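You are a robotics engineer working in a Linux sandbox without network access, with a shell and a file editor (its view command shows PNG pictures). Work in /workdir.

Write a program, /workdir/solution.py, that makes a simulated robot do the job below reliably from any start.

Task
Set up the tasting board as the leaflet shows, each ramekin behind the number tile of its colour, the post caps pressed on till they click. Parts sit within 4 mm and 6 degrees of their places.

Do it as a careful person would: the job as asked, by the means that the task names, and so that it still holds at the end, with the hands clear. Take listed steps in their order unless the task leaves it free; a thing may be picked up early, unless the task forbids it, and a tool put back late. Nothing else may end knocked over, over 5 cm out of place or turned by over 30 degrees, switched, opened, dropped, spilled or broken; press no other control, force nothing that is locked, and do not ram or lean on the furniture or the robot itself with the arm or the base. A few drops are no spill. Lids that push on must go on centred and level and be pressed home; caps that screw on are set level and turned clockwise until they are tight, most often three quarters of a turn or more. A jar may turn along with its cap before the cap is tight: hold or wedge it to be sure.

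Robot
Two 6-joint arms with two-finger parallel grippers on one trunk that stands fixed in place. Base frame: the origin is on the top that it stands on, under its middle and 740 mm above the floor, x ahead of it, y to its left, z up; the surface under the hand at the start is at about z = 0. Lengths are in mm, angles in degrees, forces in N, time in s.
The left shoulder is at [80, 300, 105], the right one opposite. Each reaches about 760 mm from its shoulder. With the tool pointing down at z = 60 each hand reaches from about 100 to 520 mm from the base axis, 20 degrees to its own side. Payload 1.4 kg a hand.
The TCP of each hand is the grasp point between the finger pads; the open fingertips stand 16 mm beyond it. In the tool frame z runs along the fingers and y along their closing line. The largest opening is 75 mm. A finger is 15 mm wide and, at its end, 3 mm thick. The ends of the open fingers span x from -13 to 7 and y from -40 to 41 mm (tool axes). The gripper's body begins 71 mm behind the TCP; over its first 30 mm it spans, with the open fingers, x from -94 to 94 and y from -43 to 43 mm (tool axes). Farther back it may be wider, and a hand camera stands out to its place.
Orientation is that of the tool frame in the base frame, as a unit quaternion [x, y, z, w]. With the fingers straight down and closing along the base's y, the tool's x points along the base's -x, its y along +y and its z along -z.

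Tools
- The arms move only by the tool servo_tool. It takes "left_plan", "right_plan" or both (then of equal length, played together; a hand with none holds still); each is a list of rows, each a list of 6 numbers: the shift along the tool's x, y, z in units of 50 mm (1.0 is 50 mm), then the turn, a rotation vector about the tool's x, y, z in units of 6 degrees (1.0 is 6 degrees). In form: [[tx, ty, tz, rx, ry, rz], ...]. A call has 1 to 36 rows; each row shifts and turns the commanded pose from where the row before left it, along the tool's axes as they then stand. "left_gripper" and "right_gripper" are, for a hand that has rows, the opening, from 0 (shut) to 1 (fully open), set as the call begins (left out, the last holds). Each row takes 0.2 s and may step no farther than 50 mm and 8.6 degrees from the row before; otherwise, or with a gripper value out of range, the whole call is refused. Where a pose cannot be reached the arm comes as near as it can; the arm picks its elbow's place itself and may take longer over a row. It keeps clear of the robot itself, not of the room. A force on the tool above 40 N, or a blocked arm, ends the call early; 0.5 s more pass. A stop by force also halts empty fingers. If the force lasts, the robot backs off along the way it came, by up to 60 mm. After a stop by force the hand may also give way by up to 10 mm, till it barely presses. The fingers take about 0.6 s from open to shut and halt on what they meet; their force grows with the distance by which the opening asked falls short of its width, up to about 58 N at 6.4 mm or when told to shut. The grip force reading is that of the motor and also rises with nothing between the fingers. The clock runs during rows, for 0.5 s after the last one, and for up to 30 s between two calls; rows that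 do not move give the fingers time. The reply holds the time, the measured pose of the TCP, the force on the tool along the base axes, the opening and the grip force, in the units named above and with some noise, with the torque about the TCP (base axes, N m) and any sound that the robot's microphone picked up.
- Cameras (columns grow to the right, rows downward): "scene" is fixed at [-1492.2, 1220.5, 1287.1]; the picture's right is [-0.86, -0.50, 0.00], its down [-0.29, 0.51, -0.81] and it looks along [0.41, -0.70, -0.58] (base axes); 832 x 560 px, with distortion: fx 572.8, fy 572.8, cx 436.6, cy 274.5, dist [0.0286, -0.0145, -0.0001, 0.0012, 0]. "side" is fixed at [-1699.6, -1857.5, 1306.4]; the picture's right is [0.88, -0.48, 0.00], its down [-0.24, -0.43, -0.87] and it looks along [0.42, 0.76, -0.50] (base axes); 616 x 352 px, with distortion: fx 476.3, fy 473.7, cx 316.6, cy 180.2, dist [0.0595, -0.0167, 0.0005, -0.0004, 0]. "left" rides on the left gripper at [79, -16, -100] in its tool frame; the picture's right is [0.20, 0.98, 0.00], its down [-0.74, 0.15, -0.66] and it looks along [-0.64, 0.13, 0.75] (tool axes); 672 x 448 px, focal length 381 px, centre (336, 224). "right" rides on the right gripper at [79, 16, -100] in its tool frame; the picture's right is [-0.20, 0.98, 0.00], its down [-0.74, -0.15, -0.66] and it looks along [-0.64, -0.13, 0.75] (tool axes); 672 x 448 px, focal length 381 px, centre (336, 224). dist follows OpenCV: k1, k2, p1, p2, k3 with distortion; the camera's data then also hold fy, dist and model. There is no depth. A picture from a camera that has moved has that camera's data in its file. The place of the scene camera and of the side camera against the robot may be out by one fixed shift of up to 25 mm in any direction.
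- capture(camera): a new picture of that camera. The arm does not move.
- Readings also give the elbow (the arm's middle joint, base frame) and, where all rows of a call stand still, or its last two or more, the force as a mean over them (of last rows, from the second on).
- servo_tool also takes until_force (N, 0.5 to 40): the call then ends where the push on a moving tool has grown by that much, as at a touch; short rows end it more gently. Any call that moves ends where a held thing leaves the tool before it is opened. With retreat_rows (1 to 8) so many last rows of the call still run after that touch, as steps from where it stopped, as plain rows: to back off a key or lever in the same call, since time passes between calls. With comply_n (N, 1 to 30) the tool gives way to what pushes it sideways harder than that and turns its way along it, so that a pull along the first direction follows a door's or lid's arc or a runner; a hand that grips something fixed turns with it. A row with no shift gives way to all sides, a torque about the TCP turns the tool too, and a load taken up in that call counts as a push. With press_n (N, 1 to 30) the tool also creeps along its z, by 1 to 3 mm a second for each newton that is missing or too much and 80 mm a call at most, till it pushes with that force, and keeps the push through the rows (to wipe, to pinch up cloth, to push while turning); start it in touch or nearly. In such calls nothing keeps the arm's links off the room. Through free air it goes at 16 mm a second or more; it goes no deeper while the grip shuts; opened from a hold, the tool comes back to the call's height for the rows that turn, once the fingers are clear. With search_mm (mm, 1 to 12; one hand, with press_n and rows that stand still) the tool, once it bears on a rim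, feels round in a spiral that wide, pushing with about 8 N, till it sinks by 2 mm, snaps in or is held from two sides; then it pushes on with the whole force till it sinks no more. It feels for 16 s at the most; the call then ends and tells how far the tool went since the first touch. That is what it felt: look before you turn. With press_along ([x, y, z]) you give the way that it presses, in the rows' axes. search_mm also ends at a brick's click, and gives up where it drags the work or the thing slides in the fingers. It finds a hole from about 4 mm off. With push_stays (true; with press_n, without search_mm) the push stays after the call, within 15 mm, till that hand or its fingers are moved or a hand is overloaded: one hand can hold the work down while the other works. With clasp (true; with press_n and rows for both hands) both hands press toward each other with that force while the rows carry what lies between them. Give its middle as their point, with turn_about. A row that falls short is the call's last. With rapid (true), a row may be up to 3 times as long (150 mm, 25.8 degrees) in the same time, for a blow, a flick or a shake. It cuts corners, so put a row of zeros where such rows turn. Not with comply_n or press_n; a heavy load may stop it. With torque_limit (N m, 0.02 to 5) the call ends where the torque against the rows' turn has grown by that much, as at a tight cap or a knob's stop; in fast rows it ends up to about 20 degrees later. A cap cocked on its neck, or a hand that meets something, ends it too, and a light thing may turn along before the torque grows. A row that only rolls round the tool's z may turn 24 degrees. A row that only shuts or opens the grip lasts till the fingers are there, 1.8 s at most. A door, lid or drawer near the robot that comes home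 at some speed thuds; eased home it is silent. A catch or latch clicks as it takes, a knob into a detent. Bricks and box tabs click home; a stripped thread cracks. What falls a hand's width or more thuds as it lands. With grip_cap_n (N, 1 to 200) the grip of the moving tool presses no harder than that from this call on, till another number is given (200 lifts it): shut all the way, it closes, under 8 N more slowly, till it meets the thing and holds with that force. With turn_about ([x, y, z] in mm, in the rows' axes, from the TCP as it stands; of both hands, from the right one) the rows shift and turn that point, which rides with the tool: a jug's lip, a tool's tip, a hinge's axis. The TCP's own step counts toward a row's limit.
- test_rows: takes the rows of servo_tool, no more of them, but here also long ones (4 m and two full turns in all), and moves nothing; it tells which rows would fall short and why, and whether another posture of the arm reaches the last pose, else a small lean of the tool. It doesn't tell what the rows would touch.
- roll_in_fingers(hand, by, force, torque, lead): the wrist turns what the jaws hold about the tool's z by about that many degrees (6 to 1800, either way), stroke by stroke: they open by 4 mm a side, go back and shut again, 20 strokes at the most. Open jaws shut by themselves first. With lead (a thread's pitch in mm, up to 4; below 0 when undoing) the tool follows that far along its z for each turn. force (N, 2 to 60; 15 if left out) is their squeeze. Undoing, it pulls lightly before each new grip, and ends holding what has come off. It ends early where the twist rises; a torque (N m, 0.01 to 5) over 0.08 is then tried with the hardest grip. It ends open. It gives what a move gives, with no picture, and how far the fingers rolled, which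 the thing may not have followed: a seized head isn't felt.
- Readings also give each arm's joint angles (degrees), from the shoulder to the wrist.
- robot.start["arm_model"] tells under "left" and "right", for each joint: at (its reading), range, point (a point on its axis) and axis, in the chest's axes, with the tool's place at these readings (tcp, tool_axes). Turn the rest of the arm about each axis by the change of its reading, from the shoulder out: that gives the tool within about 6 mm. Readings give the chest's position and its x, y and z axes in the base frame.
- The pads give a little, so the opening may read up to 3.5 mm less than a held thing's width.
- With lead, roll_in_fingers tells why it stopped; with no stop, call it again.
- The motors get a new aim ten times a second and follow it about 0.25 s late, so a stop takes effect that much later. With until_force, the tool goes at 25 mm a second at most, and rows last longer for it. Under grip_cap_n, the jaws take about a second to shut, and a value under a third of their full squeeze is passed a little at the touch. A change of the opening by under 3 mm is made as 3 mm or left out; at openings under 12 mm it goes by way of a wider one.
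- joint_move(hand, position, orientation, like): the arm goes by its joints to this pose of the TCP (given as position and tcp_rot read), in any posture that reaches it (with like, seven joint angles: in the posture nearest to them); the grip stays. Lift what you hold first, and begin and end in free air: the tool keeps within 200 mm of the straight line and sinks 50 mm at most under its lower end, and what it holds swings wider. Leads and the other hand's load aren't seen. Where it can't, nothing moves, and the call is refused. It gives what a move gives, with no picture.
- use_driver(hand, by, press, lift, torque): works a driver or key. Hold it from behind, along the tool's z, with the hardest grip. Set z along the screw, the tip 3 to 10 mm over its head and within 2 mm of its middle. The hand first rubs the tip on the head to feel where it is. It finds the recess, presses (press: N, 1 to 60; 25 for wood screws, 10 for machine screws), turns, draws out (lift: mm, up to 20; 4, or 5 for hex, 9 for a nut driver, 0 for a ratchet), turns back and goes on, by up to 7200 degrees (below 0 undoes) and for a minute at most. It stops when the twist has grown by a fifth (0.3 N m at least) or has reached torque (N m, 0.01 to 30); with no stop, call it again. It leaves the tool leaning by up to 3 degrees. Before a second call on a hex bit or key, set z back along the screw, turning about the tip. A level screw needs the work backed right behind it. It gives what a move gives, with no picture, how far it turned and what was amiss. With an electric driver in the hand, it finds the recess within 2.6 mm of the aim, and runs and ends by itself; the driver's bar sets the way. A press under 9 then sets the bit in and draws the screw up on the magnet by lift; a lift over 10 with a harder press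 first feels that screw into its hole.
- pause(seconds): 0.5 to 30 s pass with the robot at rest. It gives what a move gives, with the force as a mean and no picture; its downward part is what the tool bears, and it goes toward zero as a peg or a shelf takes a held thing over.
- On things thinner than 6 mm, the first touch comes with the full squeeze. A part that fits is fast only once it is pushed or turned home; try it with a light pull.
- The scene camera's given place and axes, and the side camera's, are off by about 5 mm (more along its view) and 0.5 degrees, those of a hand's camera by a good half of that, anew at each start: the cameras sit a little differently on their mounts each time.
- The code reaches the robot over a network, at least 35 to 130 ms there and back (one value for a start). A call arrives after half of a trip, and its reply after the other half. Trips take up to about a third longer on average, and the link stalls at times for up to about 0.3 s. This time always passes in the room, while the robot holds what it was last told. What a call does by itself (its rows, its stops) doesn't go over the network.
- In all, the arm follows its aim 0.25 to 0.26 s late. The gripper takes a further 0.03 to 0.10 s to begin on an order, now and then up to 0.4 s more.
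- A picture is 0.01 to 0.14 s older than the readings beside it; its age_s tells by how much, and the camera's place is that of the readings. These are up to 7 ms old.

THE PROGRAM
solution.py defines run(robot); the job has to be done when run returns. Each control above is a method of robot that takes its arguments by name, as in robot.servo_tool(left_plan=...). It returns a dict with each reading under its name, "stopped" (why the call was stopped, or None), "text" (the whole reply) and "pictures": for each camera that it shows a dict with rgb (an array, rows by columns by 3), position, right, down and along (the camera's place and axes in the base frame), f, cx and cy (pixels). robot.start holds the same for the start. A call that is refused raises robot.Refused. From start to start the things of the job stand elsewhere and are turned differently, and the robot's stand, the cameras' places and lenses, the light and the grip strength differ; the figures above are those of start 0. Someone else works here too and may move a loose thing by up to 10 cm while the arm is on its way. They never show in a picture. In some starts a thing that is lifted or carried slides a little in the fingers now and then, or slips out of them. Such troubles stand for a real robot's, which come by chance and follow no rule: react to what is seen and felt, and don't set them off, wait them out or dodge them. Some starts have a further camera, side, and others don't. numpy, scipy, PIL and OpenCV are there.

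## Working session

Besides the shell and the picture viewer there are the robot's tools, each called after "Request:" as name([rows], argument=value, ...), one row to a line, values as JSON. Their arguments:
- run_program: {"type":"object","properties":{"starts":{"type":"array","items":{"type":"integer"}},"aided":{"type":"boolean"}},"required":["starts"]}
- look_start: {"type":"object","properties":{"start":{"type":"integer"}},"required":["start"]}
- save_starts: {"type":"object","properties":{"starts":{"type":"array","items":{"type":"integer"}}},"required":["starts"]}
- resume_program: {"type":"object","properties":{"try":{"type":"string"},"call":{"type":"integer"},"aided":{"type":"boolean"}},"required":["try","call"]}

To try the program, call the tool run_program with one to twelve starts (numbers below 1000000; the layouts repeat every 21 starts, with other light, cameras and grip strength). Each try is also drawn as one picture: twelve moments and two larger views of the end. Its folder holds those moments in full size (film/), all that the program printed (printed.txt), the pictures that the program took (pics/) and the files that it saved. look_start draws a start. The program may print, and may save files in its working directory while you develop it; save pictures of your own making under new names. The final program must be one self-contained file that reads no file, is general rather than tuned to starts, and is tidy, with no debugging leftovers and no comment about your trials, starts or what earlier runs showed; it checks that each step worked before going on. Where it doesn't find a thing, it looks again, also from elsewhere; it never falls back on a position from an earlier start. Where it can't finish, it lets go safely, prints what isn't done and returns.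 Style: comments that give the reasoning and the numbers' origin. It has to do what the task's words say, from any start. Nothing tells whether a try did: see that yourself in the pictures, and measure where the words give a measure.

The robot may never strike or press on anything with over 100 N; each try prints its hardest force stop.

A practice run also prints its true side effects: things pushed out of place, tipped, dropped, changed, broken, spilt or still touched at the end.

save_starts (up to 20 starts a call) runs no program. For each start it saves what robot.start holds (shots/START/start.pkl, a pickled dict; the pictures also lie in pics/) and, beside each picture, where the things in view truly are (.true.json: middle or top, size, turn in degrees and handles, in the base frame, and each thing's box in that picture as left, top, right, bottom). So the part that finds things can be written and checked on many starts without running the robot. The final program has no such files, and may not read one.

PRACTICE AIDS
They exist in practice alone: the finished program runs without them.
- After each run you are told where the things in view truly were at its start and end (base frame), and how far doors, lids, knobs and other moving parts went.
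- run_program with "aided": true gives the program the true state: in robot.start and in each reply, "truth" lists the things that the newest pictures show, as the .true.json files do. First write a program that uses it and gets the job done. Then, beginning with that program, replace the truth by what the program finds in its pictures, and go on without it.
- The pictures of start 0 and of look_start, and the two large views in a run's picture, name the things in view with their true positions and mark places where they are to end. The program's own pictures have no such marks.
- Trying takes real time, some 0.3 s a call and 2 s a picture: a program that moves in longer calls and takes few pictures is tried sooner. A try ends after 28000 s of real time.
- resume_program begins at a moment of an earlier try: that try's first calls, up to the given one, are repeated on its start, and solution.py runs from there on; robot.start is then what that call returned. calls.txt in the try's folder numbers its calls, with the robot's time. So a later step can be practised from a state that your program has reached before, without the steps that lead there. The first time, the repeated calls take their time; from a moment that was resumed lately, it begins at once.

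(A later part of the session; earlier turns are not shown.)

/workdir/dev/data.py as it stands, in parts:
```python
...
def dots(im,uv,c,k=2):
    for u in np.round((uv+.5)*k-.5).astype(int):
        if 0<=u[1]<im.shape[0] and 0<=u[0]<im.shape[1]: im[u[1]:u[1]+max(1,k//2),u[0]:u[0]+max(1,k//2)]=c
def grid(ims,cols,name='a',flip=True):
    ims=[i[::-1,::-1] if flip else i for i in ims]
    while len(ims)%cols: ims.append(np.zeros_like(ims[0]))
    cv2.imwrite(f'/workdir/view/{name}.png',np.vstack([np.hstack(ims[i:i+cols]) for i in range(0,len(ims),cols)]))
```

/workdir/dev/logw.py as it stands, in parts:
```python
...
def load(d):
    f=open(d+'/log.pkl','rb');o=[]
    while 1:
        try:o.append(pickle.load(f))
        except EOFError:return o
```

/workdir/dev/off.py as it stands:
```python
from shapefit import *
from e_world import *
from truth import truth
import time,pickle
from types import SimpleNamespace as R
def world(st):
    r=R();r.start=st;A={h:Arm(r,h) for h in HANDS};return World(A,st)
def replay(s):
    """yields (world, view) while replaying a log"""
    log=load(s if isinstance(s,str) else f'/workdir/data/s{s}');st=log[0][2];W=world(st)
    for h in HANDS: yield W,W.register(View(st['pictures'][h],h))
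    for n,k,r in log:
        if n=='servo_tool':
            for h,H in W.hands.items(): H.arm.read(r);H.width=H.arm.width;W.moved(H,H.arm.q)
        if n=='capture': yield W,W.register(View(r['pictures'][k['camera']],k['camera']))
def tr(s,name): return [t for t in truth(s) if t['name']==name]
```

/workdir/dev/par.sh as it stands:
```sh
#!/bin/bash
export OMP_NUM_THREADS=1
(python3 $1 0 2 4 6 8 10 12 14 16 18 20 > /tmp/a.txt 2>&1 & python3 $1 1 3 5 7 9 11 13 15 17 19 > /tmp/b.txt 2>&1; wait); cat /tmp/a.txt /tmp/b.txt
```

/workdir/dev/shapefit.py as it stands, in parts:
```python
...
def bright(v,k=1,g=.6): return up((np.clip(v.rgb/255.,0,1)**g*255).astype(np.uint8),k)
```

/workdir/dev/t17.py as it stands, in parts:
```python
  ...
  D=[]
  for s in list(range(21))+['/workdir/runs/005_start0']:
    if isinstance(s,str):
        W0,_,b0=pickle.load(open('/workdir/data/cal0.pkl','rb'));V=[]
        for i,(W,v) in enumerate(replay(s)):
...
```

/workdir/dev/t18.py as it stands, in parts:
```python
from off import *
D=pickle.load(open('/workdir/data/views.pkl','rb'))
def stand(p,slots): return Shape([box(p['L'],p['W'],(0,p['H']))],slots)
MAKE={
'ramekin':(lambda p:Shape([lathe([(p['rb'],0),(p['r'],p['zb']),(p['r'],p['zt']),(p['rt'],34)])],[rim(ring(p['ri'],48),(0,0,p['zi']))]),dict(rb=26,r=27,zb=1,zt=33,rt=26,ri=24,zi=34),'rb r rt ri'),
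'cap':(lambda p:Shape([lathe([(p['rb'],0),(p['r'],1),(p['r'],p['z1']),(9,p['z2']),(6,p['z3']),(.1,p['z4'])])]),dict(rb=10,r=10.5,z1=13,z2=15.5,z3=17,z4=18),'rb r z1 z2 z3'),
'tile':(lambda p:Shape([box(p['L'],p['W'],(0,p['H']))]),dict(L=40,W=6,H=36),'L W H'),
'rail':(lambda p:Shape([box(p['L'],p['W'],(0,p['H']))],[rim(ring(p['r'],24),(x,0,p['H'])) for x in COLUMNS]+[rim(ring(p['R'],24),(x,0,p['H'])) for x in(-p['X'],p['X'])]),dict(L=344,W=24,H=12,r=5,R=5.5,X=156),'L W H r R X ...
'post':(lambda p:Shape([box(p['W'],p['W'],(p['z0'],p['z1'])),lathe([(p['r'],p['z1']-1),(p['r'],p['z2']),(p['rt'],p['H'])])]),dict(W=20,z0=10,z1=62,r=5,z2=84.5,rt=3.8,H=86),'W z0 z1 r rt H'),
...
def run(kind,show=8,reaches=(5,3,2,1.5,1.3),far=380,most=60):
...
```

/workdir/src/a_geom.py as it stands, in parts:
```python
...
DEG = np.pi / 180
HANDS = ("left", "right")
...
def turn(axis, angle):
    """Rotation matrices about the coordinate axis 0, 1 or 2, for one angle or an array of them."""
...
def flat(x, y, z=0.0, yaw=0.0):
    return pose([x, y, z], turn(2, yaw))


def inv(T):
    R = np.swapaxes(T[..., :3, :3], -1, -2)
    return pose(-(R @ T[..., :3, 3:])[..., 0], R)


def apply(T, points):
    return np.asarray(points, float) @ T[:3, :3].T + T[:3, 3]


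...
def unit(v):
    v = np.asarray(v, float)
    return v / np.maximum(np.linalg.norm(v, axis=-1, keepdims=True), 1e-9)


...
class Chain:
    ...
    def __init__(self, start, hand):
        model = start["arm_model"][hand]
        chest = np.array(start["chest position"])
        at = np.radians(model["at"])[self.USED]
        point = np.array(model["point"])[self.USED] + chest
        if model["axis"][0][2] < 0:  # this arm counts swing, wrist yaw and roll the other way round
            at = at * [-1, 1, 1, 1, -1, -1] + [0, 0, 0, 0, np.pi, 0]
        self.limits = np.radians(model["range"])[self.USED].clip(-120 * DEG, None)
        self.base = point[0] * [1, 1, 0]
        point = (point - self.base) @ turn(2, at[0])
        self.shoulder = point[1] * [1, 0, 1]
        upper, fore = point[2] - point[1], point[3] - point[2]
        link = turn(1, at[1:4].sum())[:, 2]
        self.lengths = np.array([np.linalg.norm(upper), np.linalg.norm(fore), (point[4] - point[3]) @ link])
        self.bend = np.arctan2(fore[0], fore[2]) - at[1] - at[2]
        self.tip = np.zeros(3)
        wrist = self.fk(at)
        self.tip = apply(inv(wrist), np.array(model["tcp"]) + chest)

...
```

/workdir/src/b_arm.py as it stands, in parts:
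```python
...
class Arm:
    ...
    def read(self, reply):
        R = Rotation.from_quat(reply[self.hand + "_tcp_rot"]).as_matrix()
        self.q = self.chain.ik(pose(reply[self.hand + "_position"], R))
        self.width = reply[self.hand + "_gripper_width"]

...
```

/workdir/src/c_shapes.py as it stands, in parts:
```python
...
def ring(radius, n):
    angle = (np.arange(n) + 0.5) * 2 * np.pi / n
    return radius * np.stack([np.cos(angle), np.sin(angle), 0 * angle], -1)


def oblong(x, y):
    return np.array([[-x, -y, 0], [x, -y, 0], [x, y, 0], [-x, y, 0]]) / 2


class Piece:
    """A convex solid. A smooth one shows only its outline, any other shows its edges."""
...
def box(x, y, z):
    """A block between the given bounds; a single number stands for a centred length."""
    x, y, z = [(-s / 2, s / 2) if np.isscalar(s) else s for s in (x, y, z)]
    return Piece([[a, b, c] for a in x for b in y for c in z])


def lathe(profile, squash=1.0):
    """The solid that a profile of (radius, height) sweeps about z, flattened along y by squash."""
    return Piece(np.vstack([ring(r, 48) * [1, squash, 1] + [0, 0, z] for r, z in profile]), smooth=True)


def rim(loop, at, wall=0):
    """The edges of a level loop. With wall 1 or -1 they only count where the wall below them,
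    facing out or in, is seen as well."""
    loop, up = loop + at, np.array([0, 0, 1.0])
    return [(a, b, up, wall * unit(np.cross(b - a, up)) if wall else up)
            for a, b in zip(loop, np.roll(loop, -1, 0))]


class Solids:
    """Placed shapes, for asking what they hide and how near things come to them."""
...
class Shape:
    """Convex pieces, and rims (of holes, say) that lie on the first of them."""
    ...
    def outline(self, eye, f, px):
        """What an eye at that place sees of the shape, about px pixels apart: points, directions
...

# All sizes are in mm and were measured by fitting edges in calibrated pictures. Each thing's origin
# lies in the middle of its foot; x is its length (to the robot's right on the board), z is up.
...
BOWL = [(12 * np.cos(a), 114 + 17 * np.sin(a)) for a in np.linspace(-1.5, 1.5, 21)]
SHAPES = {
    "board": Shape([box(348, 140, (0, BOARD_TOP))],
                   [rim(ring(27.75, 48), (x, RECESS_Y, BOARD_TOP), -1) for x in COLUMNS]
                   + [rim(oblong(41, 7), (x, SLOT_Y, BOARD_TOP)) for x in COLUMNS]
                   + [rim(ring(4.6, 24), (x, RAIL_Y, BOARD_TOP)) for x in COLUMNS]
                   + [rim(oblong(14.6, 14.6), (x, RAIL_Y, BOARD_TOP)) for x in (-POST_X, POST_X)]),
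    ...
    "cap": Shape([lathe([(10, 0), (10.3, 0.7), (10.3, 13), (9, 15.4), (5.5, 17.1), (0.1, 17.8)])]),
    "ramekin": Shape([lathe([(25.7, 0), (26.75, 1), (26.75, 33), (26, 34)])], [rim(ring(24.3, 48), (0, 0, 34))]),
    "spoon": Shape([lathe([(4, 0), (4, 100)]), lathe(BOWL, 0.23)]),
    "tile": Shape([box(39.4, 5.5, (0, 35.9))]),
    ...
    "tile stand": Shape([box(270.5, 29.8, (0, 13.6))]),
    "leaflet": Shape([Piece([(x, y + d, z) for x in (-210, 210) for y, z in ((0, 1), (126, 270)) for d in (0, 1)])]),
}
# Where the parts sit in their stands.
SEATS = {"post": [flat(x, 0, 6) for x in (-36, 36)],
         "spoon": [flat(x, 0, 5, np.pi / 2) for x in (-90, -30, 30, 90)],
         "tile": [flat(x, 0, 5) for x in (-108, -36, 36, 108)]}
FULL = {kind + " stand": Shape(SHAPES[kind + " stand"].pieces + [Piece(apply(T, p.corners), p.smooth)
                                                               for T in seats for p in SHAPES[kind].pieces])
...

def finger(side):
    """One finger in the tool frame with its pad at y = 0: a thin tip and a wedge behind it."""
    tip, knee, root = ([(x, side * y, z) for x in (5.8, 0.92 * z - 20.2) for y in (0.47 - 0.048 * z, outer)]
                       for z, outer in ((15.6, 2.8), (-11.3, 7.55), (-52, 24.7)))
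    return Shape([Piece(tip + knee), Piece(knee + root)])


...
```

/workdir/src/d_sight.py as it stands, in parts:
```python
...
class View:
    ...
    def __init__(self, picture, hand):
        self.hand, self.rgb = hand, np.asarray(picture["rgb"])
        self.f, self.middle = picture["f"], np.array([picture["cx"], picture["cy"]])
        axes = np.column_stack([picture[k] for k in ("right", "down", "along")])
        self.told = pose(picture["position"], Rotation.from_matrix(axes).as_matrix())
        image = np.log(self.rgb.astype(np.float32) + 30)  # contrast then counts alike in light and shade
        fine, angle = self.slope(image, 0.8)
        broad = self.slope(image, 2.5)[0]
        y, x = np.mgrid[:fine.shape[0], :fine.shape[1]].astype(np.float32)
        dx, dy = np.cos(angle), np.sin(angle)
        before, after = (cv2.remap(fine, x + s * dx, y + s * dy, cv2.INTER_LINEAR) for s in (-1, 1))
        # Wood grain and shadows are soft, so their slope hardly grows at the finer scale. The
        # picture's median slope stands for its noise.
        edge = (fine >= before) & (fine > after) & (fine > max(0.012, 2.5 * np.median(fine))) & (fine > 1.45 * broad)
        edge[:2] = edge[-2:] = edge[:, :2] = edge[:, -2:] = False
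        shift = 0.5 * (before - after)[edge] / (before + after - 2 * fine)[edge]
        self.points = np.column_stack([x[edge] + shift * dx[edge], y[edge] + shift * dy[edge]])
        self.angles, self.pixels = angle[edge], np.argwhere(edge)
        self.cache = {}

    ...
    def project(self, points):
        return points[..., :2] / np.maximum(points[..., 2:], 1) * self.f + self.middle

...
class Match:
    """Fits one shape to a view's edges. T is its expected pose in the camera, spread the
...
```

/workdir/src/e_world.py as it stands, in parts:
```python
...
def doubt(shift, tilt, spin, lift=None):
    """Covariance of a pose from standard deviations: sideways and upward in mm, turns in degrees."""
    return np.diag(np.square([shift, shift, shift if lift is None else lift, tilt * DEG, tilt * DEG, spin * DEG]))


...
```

View /workdir/view/a.png

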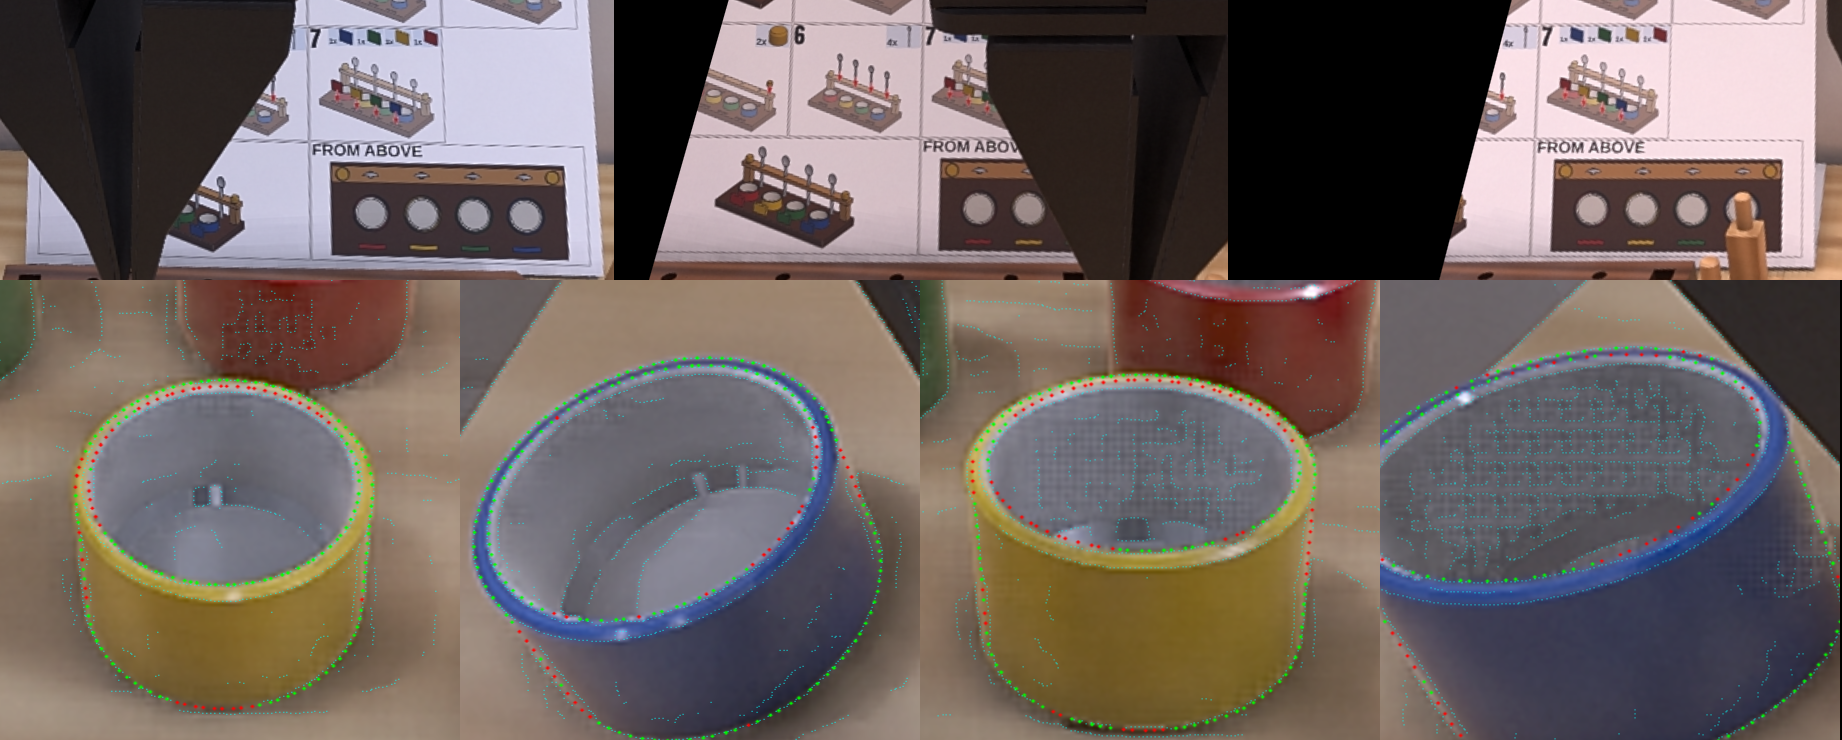

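```bash
cd /workdir/dev; cat > t22.py <<'E'
import t18
from t18 import *
MAKE['ramekin']=(lambda p:Shape([lathe([(p['rl']-1,34),(p['rl'],33),(p['rl'],p['zl']),(p['rl']-.8,p['zl']-1)]),lathe([(p['rb']-1,0),(p['rb'],1.2),(p['r'],31)])],[rim(ring(p['ri'],48),(0,0,p['zi']))]),dict(rb=25.5,r=26,rl=27,zl=32,ri=25.1,zi=34),'rb r rl ri zi')
def leaf(p):
    a=np.arctan2(p['d'],270);F=lambda u,t:np.array([u,t*np.sin(a),1+t*np.cos(a)]);n=np.array([0,-np.cos(a),np.sin(a)])
    c=[F(p['u0'],p['t0']),F(p['u1'],p['t0']),F(p['u1'],p['t1']),F(p['u0'],p['t1'])]
    return Shape([Piece([F(x,t)+[0,d,0] for x in(-p['W']/2,p['W']/2) for t in(0,p['H']) for d in(0,.6)])],[[(c[i],c[i-1],n,n)] for i in range(4)])
MAKE['leaflet']=(leaf,dict(W=420,H=297,d=112,u0=17,u1=192,t0=10,t1=78),'W H d u0 u1 t0 t1')
ims=run('ramekin',reaches=(2,1.5,1.3,1.3,1.3),most=120,far=330)
keep={0:(47,98,0),7:(-1,133,2),16:(-26,119,-1),15:(7,96,0),1:(7,129,3),13:(2,89,2),14:(-6,98,-2),9:(9,104,0)}
t18.D[:]=[d for d in D[:21] if d[0] in keep];rng=np.random.default_rng(0)
mk,p,free=MAKE['leaflet'];G=[]
for s,V,th in t18.D:
    L=th[0][1]@flat(*keep[s][:2],0,keep[s][2]*DEG);obs=[]
    for v in V[2:]:
        o=Solids([(0,SHAPES[k2],inv(v.C)@U) for k2,U in th]+v.hands)
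        if Match(v,mk(p),inv(v.C)@L,np.eye(6),o).count>60: obs.append((v,inv(v.C)@L,np.eye(4),0,o))
    G.append(dict(X=np.eye(4),spread=doubt(6,.05,1,.2),obs=obs))
fit(lambda p:{0:mk(p)},p,G,free.split(),(12,9,7,5,4,3,2),prior=10)
grid(ims,8)
E
OMP_NUM_THREADS=1 python3 t22.py
```

```text
ramekin 120
rb=26.35(0.02) r=24.81(0.07) rl=26.93(0.02) ri=24.97(0.02) zi=33.86(0.03)
12 share 0.37 rms 2.88
9 share 0.43 rms 2.25
7 share 0.53 rms 1.65
5 share 0.62 rms 1.35
4 share 0.66 rms 1.17
3 share 0.70 rms 0.99
2 share 0.73 rms 0.76
W=421.29(0.06) H=299.34(0.15) d=143.35(0.32) u0=15.41(0.06) u1=186.33(0.06) t0=11.48(0.06) t1=77.93(0.06)
```

View /workdir/view/a.png

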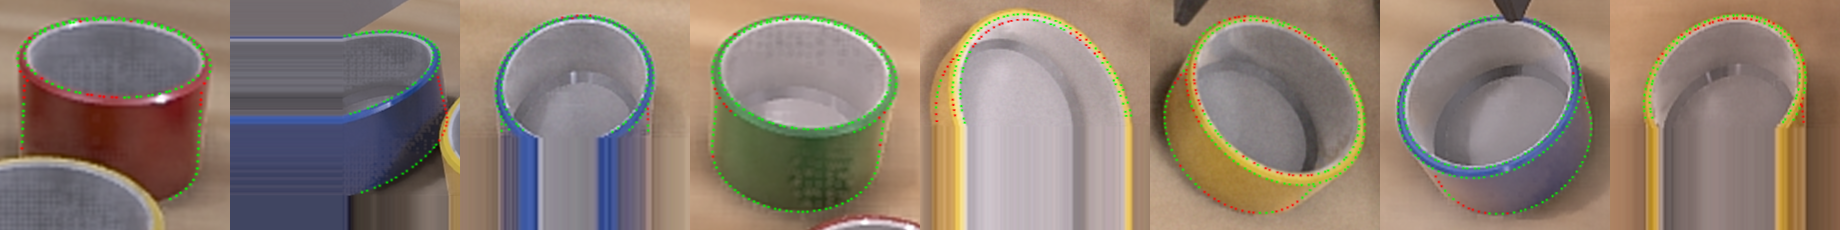

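```bash
cd /workdir/dev; cat > t22.py <<'E'
from t18 import *
MAKE['ramekin']=(lambda p:Shape([lathe([(p['rl']-1,34),(p['rl'],33.2),(p['rl'],p['zl']),(p['rl']-.8,p['zl']-.8)]),lathe([(p['rb'],0),(p['r'],1.5),(p['r'],32)])],[rim(ring(p['ri'],48),(0,0,p['zi']))]),dict(rb=25,r=26,rl=27,zl=32,ri=25,zi=33.9),'rb r rl zl ri zi')
grid(run('ramekin',reaches=(2,1.5,1.3,1.3,1.3),most=120,far=330),8)
E
OMP_NUM_THREADS=1 python3 t22.py
```

```text
ramekin 120
rb=24.47(0.21) r=26.36(0.02) rl=27.03(0.02) zl=33.40(0.05) ri=24.89(0.02) zi=34.39(0.04)
```

View /workdir/view/a.png

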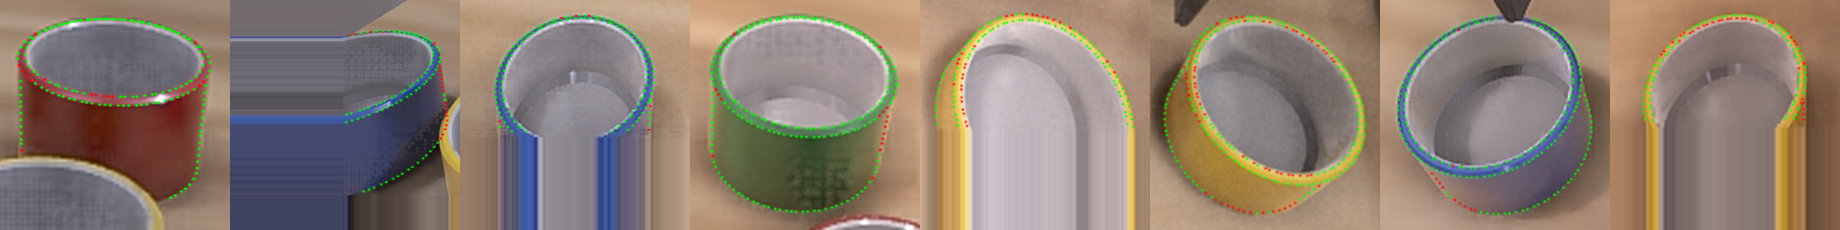

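```bash
cd /workdir/src; python3 - <<'E'
s=open('c_shapes.py').read()
i=s.index('    "ramekin": Shape(');j=s.index('    "spoon": Shape(')
s=s[:i]+'''    "ramekin": Shape([lathe([(26.2, 32.4), (27, 33.2), (26, 34.1)]), lathe([(24.7, 0), (26.35, 1.5), (26.35, 32.8)])],
                     [rim(ring(24.9, 48), (0, 0, 34.2))]),
'''+s[j:]
i=s.index('    "leaflet": Shape(');j=s.index('}\n# Where the parts')
s=s[:i]+'''    "leaflet": Shape([Piece(box(420, (0, 297), (-0.6, 0)).corners @ SHEET.T)],
                     [[(SHEET @ a, SHEET @ b, SHEET[:, 2], SHEET[:, 2])] for a, b, _, _ in rim(oblong(171, 66.5), (101, 45.5, 0))]),
'''+s[j:]
s=s.replace("SHAPES = {","SHEET = turn(0, 62 * DEG)  # the leaflet is an A3 sheet that leans back, with a dark panel low on the right\nSHAPES = {")
i=s.index('FULL = {');j=s.index('def finger(side)')
s=s[:i]+'''# A stand is searched for with what it holds; of the spoons, which lean and spin, only the feet.
HELD = {"post": SHAPES["post"].pieces, "tile": SHAPES["tile"].pieces, "spoon": [lathe([(4, 0), (4, 75)])]}
FULL = {kind + " stand": Shape(SHAPES[kind + " stand"].pieces
                               + [Piece(apply(T, p.corners), p.smooth) for T in seats for p in HELD[kind]])
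        for kind, seats in SEATS.items()}


'''+s[j:]
open('c_shapes.py','w').write(s)
E
cd ../dev; cat > t23.py <<'E'
from off import *
D=pickle.load(open('/workdir/data/views.pkl','rb'));s,V,th=D[7]
st=load('/workdir/data/s7')[0][2];print(st['arm_model']['right']['range'],st['arm_model']['left']['range'])
for i,(x,y) in((4,(1046,255)),(4,(1056,292)),(10,(568,655)),(10,(555,695))):
    k={4:1,10:4}[i];x=(538-1-(x-538*(k%3))+.5)/.8-.5;y=(358-1-(y-358*(k//3))+.5)/.8-.5
    d=V[i].C[:3,:3]@unit([(x-336)/381,(y-224)/381,1]);o=V[i].C[:3,3];print([(o+d*(z-o[2])/d[2]).round() for z in(0,40)])
a=cv2.imread('/workdir/shots/7/pics/000_scene.png');p=st['pictures']['scene'];M=np.array([p['right'],p['down'],p['along']]);X=M@(np.array([100,0,100])-p['position']);c=X[:2]/X[2]*p['f']+[p['cx'],p['cy']]
a=cv2.resize(cv2.getRectSubPix(a,(224,150),tuple(map(float,c))),(672,448),interpolation=cv2.INTER_CUBIC)
ims=[a[::-1,::-1]]
W0,_,_=pickle.load(open('/workdir/data/cal0.pkl','rb'))
for i,(W,v) in enumerate(replay('/workdir/runs/005_start0')):
    if i==0:
        W.errors[:]=W0.errors[:len(W.errors)]
        for h in HANDS: W.hands[h].camera.T=W0.hands[h].camera.T;W.hands[h].parent.T=W0.hands[h].parent.T
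    if i in(12,14):
        im=bright(v,1)
        for o,sh,T in v.hands:
            if o is not W.hands[v.hand]: dots(im,v.project(apply(T,sh.outline(inv(T)[:3,3],381,3)[0])),(0,255,0),1)
        ims.append(im)
    if i>14: break
grid(ims,3)
E
./par.sh t9.py >/dev/null; python3 t23.py
```

```text
[[-148.0, 173.0], [-88.0, 118.0], [0.0, 0.0], [2.0, 175.0], [-88.0, 88.0], [2.0, 178.0], [-118.0, 118.0]] [[-148.0, 173.0], [-88.0, 118.0], [0.0, 0.0], [2.0, 175.0], [-88.0, 88.0], [2.0, 178.0], [-118.0, 118.0]]
[array([ 45., -19.,   0.]), array([69., 16., 40.])]
[array([38., 19.,  0.]), array([62., 49., 40.])]
[array([47.,  6.,  0.]), array([ 69., -26.,  40.])]
[array([ 41., -29.,   0.]), array([ 63., -56.,  40.])]
```

View /workdir/view/a.png

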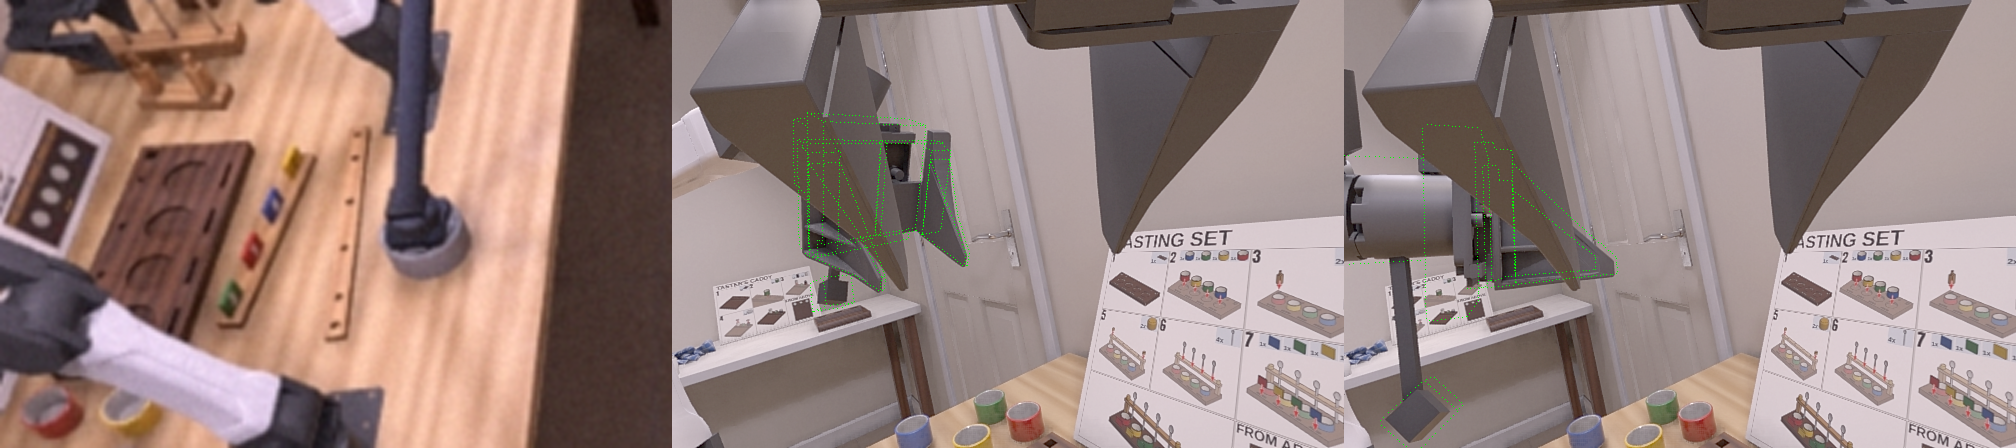

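```bash
cd /workdir; wc -l src/*.py dev/*.py; cat src/a_geom.py src/b_arm.py
```

```text
  158 src/a_geom.py
   88 src/b_arm.py
  228 src/c_shapes.py
  198 src/d_sight.py
  269 src/e_world.py
   11 dev/crop.py
   18 dev/data.py
   33 dev/errm.py
   22 dev/fing.py
   90 dev/fit0.py
   43 dev/kin.py
   41 dev/lib0.py
   14 dev/logw.py
   13 dev/mont.py
   16 dev/off.py
   28 dev/ov0.py
   44 dev/shapefit.py
   14 dev/stiff.py
   18 dev/t1.py
    7 dev/t10.py
   14 dev/t11.py
   33 dev/t12.py
   13 dev/t13.py
   10 dev/t14.py
   30 dev/t15.py
    9 dev/t16.py
   28 dev/t17.py
   38 dev/t18.py
    9 dev/t19.py
   13 dev/t2.py
   15 dev/t20.py
   21 dev/t21.py
    3 dev/t22.py
   21 dev/t23.py
   14 dev/t3.py
    7 dev/t4.py
   10 dev/t5.py
    8 dev/t6.py
   28 dev/t7.py
   39 dev/t8.py
   29 dev/t9.py
   23 dev/tri0.py
   15 dev/truth.py
    9 dev/v1.py
 1792 total
import cv2
import numpy as np
from scipy.spatial.transform import Rotation

DEG = np.pi / 180
HANDS = ("left", "right")


# ---------------------------------------------------------------- poses and the arm's geometry

def turn(axis, angle):
    """Rotation matrices about the coordinate axis 0, 1 or 2, for one angle or an array of them."""
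    angle = np.asarray(angle, float)
    i, j = (axis + 1) % 3, (axis + 2) % 3
    R = np.zeros(angle.shape + (3, 3))
    R[..., axis, axis] = 1
    R[..., i, i] = R[..., j, j] = np.cos(angle)
    R[..., j, i] = np.sin(angle)
    R[..., i, j] = -R[..., j, i]
    return R


def pose(p=(0, 0, 0), R=np.eye(3)):
    p = np.asarray(p, float)
    T = np.zeros(np.broadcast_shapes(p.shape[:-1], R.shape[:-2]) + (4, 4))
    T[..., :3, :3], T[..., :3, 3], T[..., 3, 3] = R, p, 1
    return T


def flat(x, y, z=0.0, yaw=0.0):
    return pose([x, y, z], turn(2, yaw))


def inv(T):
    R = np.swapaxes(T[..., :3, :3], -1, -2)
    return pose(-(R @ T[..., :3, 3:])[..., 0], R)


def apply(T, points):
    return np.asarray(points, float) @ T[:3, :3].T + T[:3, 3]


def shifted(T, by):
    T = np.array(T)
    T[..., :3, 3] += by
    return T


def rotvec(R):
    return Rotation.from_matrix(R).as_rotvec()


def twist(x):
    """The small motion (shift, rotation vector) as a pose."""
    return pose(x[:3], Rotation.from_rotvec(x[3:]).as_matrix())


def adjoint(T):
    """Carries a small motion from the frame T to the frame that T is given in."""
    A = np.zeros((6, 6))
    A[:3, :3] = A[3:, 3:] = T[:3, :3]
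    A[:3, 3:] = np.cross(T[:3, 3], T[:3, :3].T).T
    return A


def unit(v):
    v = np.asarray(v, float)
    return v / np.maximum(np.linalg.norm(v, axis=-1, keepdims=True), 1e-9)


def heading(T):
    return np.arctan2(T[1, 0], T[0, 0])


def pointing(yaw, pitch, roll=0.0):
    """Tool axes: fingers down, then tipped forward by pitch and swung to the bearing yaw."""
    return turn(2, yaw) @ turn(1, np.pi - np.asarray(pitch)) @ turn(2, roll)


class Chain:
    """One arm: a vertical axis, three parallel pitch axes, then wrist yaw and roll, which meet."""

    USED = [0, 1, 3, 4, 5, 6]  # the third of the seven readings is a dummy

    def __init__(self, start, hand):
        model = start["arm_model"][hand]
        chest = np.array(start["chest position"])
        at = np.radians(model["at"])[self.USED]
        point = np.array(model["point"])[self.USED] + chest
        if model["axis"][0][2] < 0:  # this arm counts swing, wrist yaw and roll the other way round
            at = at * [-1, 1, 1, 1, -1, -1] + [0, 0, 0, 0, np.pi, 0]
        self.limits = np.radians(model["range"])[self.USED].clip(-120 * DEG, None)
        self.base = point[0] * [1, 1, 0]
        point = (point - self.base) @ turn(2, at[0])
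        self.shoulder = point[1] * [1, 0, 1]
        upper, fore = point[2] - point[1], point[3] - point[2]
        link = turn(1, at[1:4].sum())[:, 2]
        self.lengths = np.array([np.linalg.norm(upper), np.linalg.norm(fore), (point[4] - point[3]) @ link])
        self.bend = np.arctan2(fore[0], fore[2]) - at[1] - at[2]
        self.tip = np.zeros(3)
        wrist = self.fk(at)
        self.tip = apply(inv(wrist), np.array(model["tcp"]) + chest)

    def joints(self, q):
        """Shoulder, elbow, wrist pitch axis and wrist centre."""
        angle = np.cumsum(q[..., 1:4], -1) + [0, self.bend, 0]
        links = np.stack([np.sin(angle), 0 * angle, np.cos(angle)], -1) * self.lengths[:, None]
        links = np.concatenate([0 * links[..., :1, :], links], -2)
        return self.base + (self.shoulder + np.cumsum(links, -2)) @ turn(2, -q[..., 0])

    def fk(self, q):
        R = (turn(2, q[..., 0]) @ turn(1, q[..., 1:4].sum(-1))
             @ turn(0, q[..., 4] - np.pi / 2) @ turn(2, q[..., 5]))
        return pose(self.joints(q)[..., 3, :] + R @ self.tip, R)

    def ik(self, T):
        """Joint angles with the elbow up; NaN beyond the arm's length."""
        R = T[..., :3, :3]
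        w = T[..., :3, 3] - R @ self.tip - self.base
        swing = np.arctan2(w[..., 1], w[..., 0])
        M = turn(2, -swing) @ R
        pitch = np.arctan2(M[..., 0, 2], M[..., 2, 2]) % (2 * np.pi)
        a, b, c = self.lengths
        r = np.hypot(w[..., 0], w[..., 1]) - c * np.sin(pitch) - self.shoulder[0]
        z = w[..., 2] - c * np.cos(pitch) - self.shoulder[2]
        cos = (r * r + z * z - a * a - b * b) / (2 * a * b)
        elbow = np.arccos(np.where(np.abs(cos) < 1, cos, np.nan))
        lean = np.arctan2(r, z) - np.arctan2(b * np.sin(elbow), a + b * np.cos(elbow))
        return np.stack([swing, lean, elbow - self.bend, pitch - lean - elbow + self.bend,
                         np.pi / 2 - np.arcsin(np.clip(M[..., 1, 2], -1, 1)),
                         np.arctan2(M[..., 1, 0], M[..., 1, 1])], -1)

    def screws(self, q):
        """The motion about the base's origin that one radian of each joint gives (6 x 6)."""
        swing = turn(2, q[0])
        link = swing @ turn(1, q[1:4].sum())
        axes = np.array([[0, 0, 1], swing[:, 1], swing[:, 1], swing[:, 1], link[:, 0],
                         link @ turn(0, q[4] - np.pi / 2)[:, 2]])
        points = np.vstack([self.base, self.joints(q)[[0, 1, 2, 3, 3]]])
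        return np.vstack([np.cross(points, axes).T, axes.T])

    def jacobian(self, q, point):
        """How a point that rides with the hand moves with each joint (3 x 6)."""
        S = self.screws(q)
        return S[:3] + np.cross(S[3:].T, point).T

    def room(self, q):
        """Degrees left to the nearest joint limit; negative where the pose is out of reach."""
        gap = np.minimum(q - self.limits[:, 0], self.limits[:, 1] - q).min(-1) / DEG
        return np.nan_to_num(gap, nan=-90)

    def weight(self, q):
        """Rough gravity torque on each joint in N m, from point masses of 1.3 to 0.4 kg."""
        j = self.joints(q)
        centres = [(j[0] + j[1]) / 2, (j[1] + j[2]) / 2, (j[2] + j[3]) / 2, j[3],
                   apply(self.fk(q), [-44, 0, -100])]
        return -sum(self.jacobian(q, c)[2] * (np.arange(6) <= i + 1) * kg * 9.81e-3
                    for i, (c, kg) in enumerate(zip(centres, (1.3, 1.0, 0.45, 0.4, 0.7))))
from a_geom import *


# ---------------------------------------------------------------- driving a soft arm

class Arm:
    """Drives one arm in joint space through servo_tool's rows and makes up for joint friction.

    A joint only follows once its command leads it by a certain angle. That lead is learnt for
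    either direction after every free move and added to the next commands."""

    STIFFNESS = np.array([80, 80, 80, 10, 10, 10.0])  # N m per radian, from force against sag

    def __init__(self, robot, hand):
        self.robot, self.hand = robot, hand
        self.chain = Chain(robot.start, hand)
        self.read(robot.start)
        self.aim = self.q.copy()
        self.learnt = np.zeros((2, 6))
        self.aim_lost = False

    def read(self, reply):
        R = Rotation.from_quat(reply[self.hand + "_tcp_rot"]).as_matrix()
        self.q = self.chain.ik(pose(reply[self.hand + "_position"], R))
        self.width = reply[self.hand + "_gripper_width"]

    def lead(self, q, way):
        """How far the command must lead each joint to move it down (-1) or up (+1)."""
        friction = np.array([0.5, 1.0, 1.0, 1.2, 0.6, 0.5]) * DEG
        return way * friction + self.learnt[(way > 0).astype(int), np.arange(6)]

    def send(self, aims, **more):
        """Plays commanded joint angles, one row each. Returns the last reply."""
        text = ""
        for first in range(0, len(aims), 36):
            batch = np.vstack([self.aim, aims[first:first + 36]])
            T = self.chain.fk(batch)
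            step = inv(T[:-1]) @ T[1:]
            rows = np.hstack([step[:, :3, 3] / 50, rotvec(step[:, :3, :3]) / DEG / 6])
            reply = self.robot.servo_tool(**{self.hand + "_plan": rows.tolist()}, **more)
            self.read(reply)
            self.aim = batch[-1]
            text += reply["text"]
            if reply["stopped"]:
                self.aim, self.aim_lost = self.q.copy(), True
                break
        self.heard = text
        return reply

    def rows(self, aims, mm, deg):
        """Splits the way through the commanded joint angles into rows of at most mm and deg."""
        out, last = [], self.aim
        for aim in aims:
            step = inv(self.chain.fk(last)) @ self.chain.fk(aim)
            size = max(np.linalg.norm(step[:3, 3]) / mm, np.linalg.norm(rotvec(step[:3, :3])) / DEG / deg,
                       np.abs(aim - last).max() / DEG / deg)
            out += list(np.linspace(last, aim, int(size) + 2)[1:])
            last = aim
        return np.array(out + [last])

    def follow(self, path, learn=True, **more):
        """Moves the joint readings through path; a joint that is not to move keeps its command."""
        start, at, lead = self.q.copy(), self.q.copy(), self.aim - self.q
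        aims, ways, since = [], np.zeros(6), self.q.copy()
        for q in path:
            moving = np.abs(q - at) > 0.01 * DEG
            way = np.where(moving, np.sign(q - at), ways)
            since = np.where(way != ways, at, since)
            lead = np.where(moving, self.lead(q, way), lead)
            if not aims:  # take up most of the slack first, so that all joints set off together
                aims.append(self.aim + 0.8 * (at + lead - self.aim))
            aims.append(q + lead)
            at, ways = q, way
        lost = self.aim_lost
        reply = self.send(self.rows(aims, 32, 7), **more)
        if learn and not reply["stopped"]:
            moved = (self.q - since) * ways > np.where(np.abs(at - start) < 3 * DEG, 0.12, 1.0) * DEG
            surprise = np.where(moved, self.aim - self.q - self.lead(self.q, ways), 0)
            if lost:  # after a stop the command is unknown, and this move shows where it lies
                self.aim, self.aim_lost = self.aim - surprise, moved[1:4].sum() < 2
            else:
                self.learnt[(ways > 0).astype(int), np.arange(6)] += surprise
        return reply

    def grip(self, mm, force=200):
        """Sets the opening, and waits the second that the fingers may take."""
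        return self.send(np.tile(self.aim, (5, 1)), grip_cap_n=force,
                         **{self.hand + "_gripper": float(np.clip(mm / 75, 0, 1))})
```

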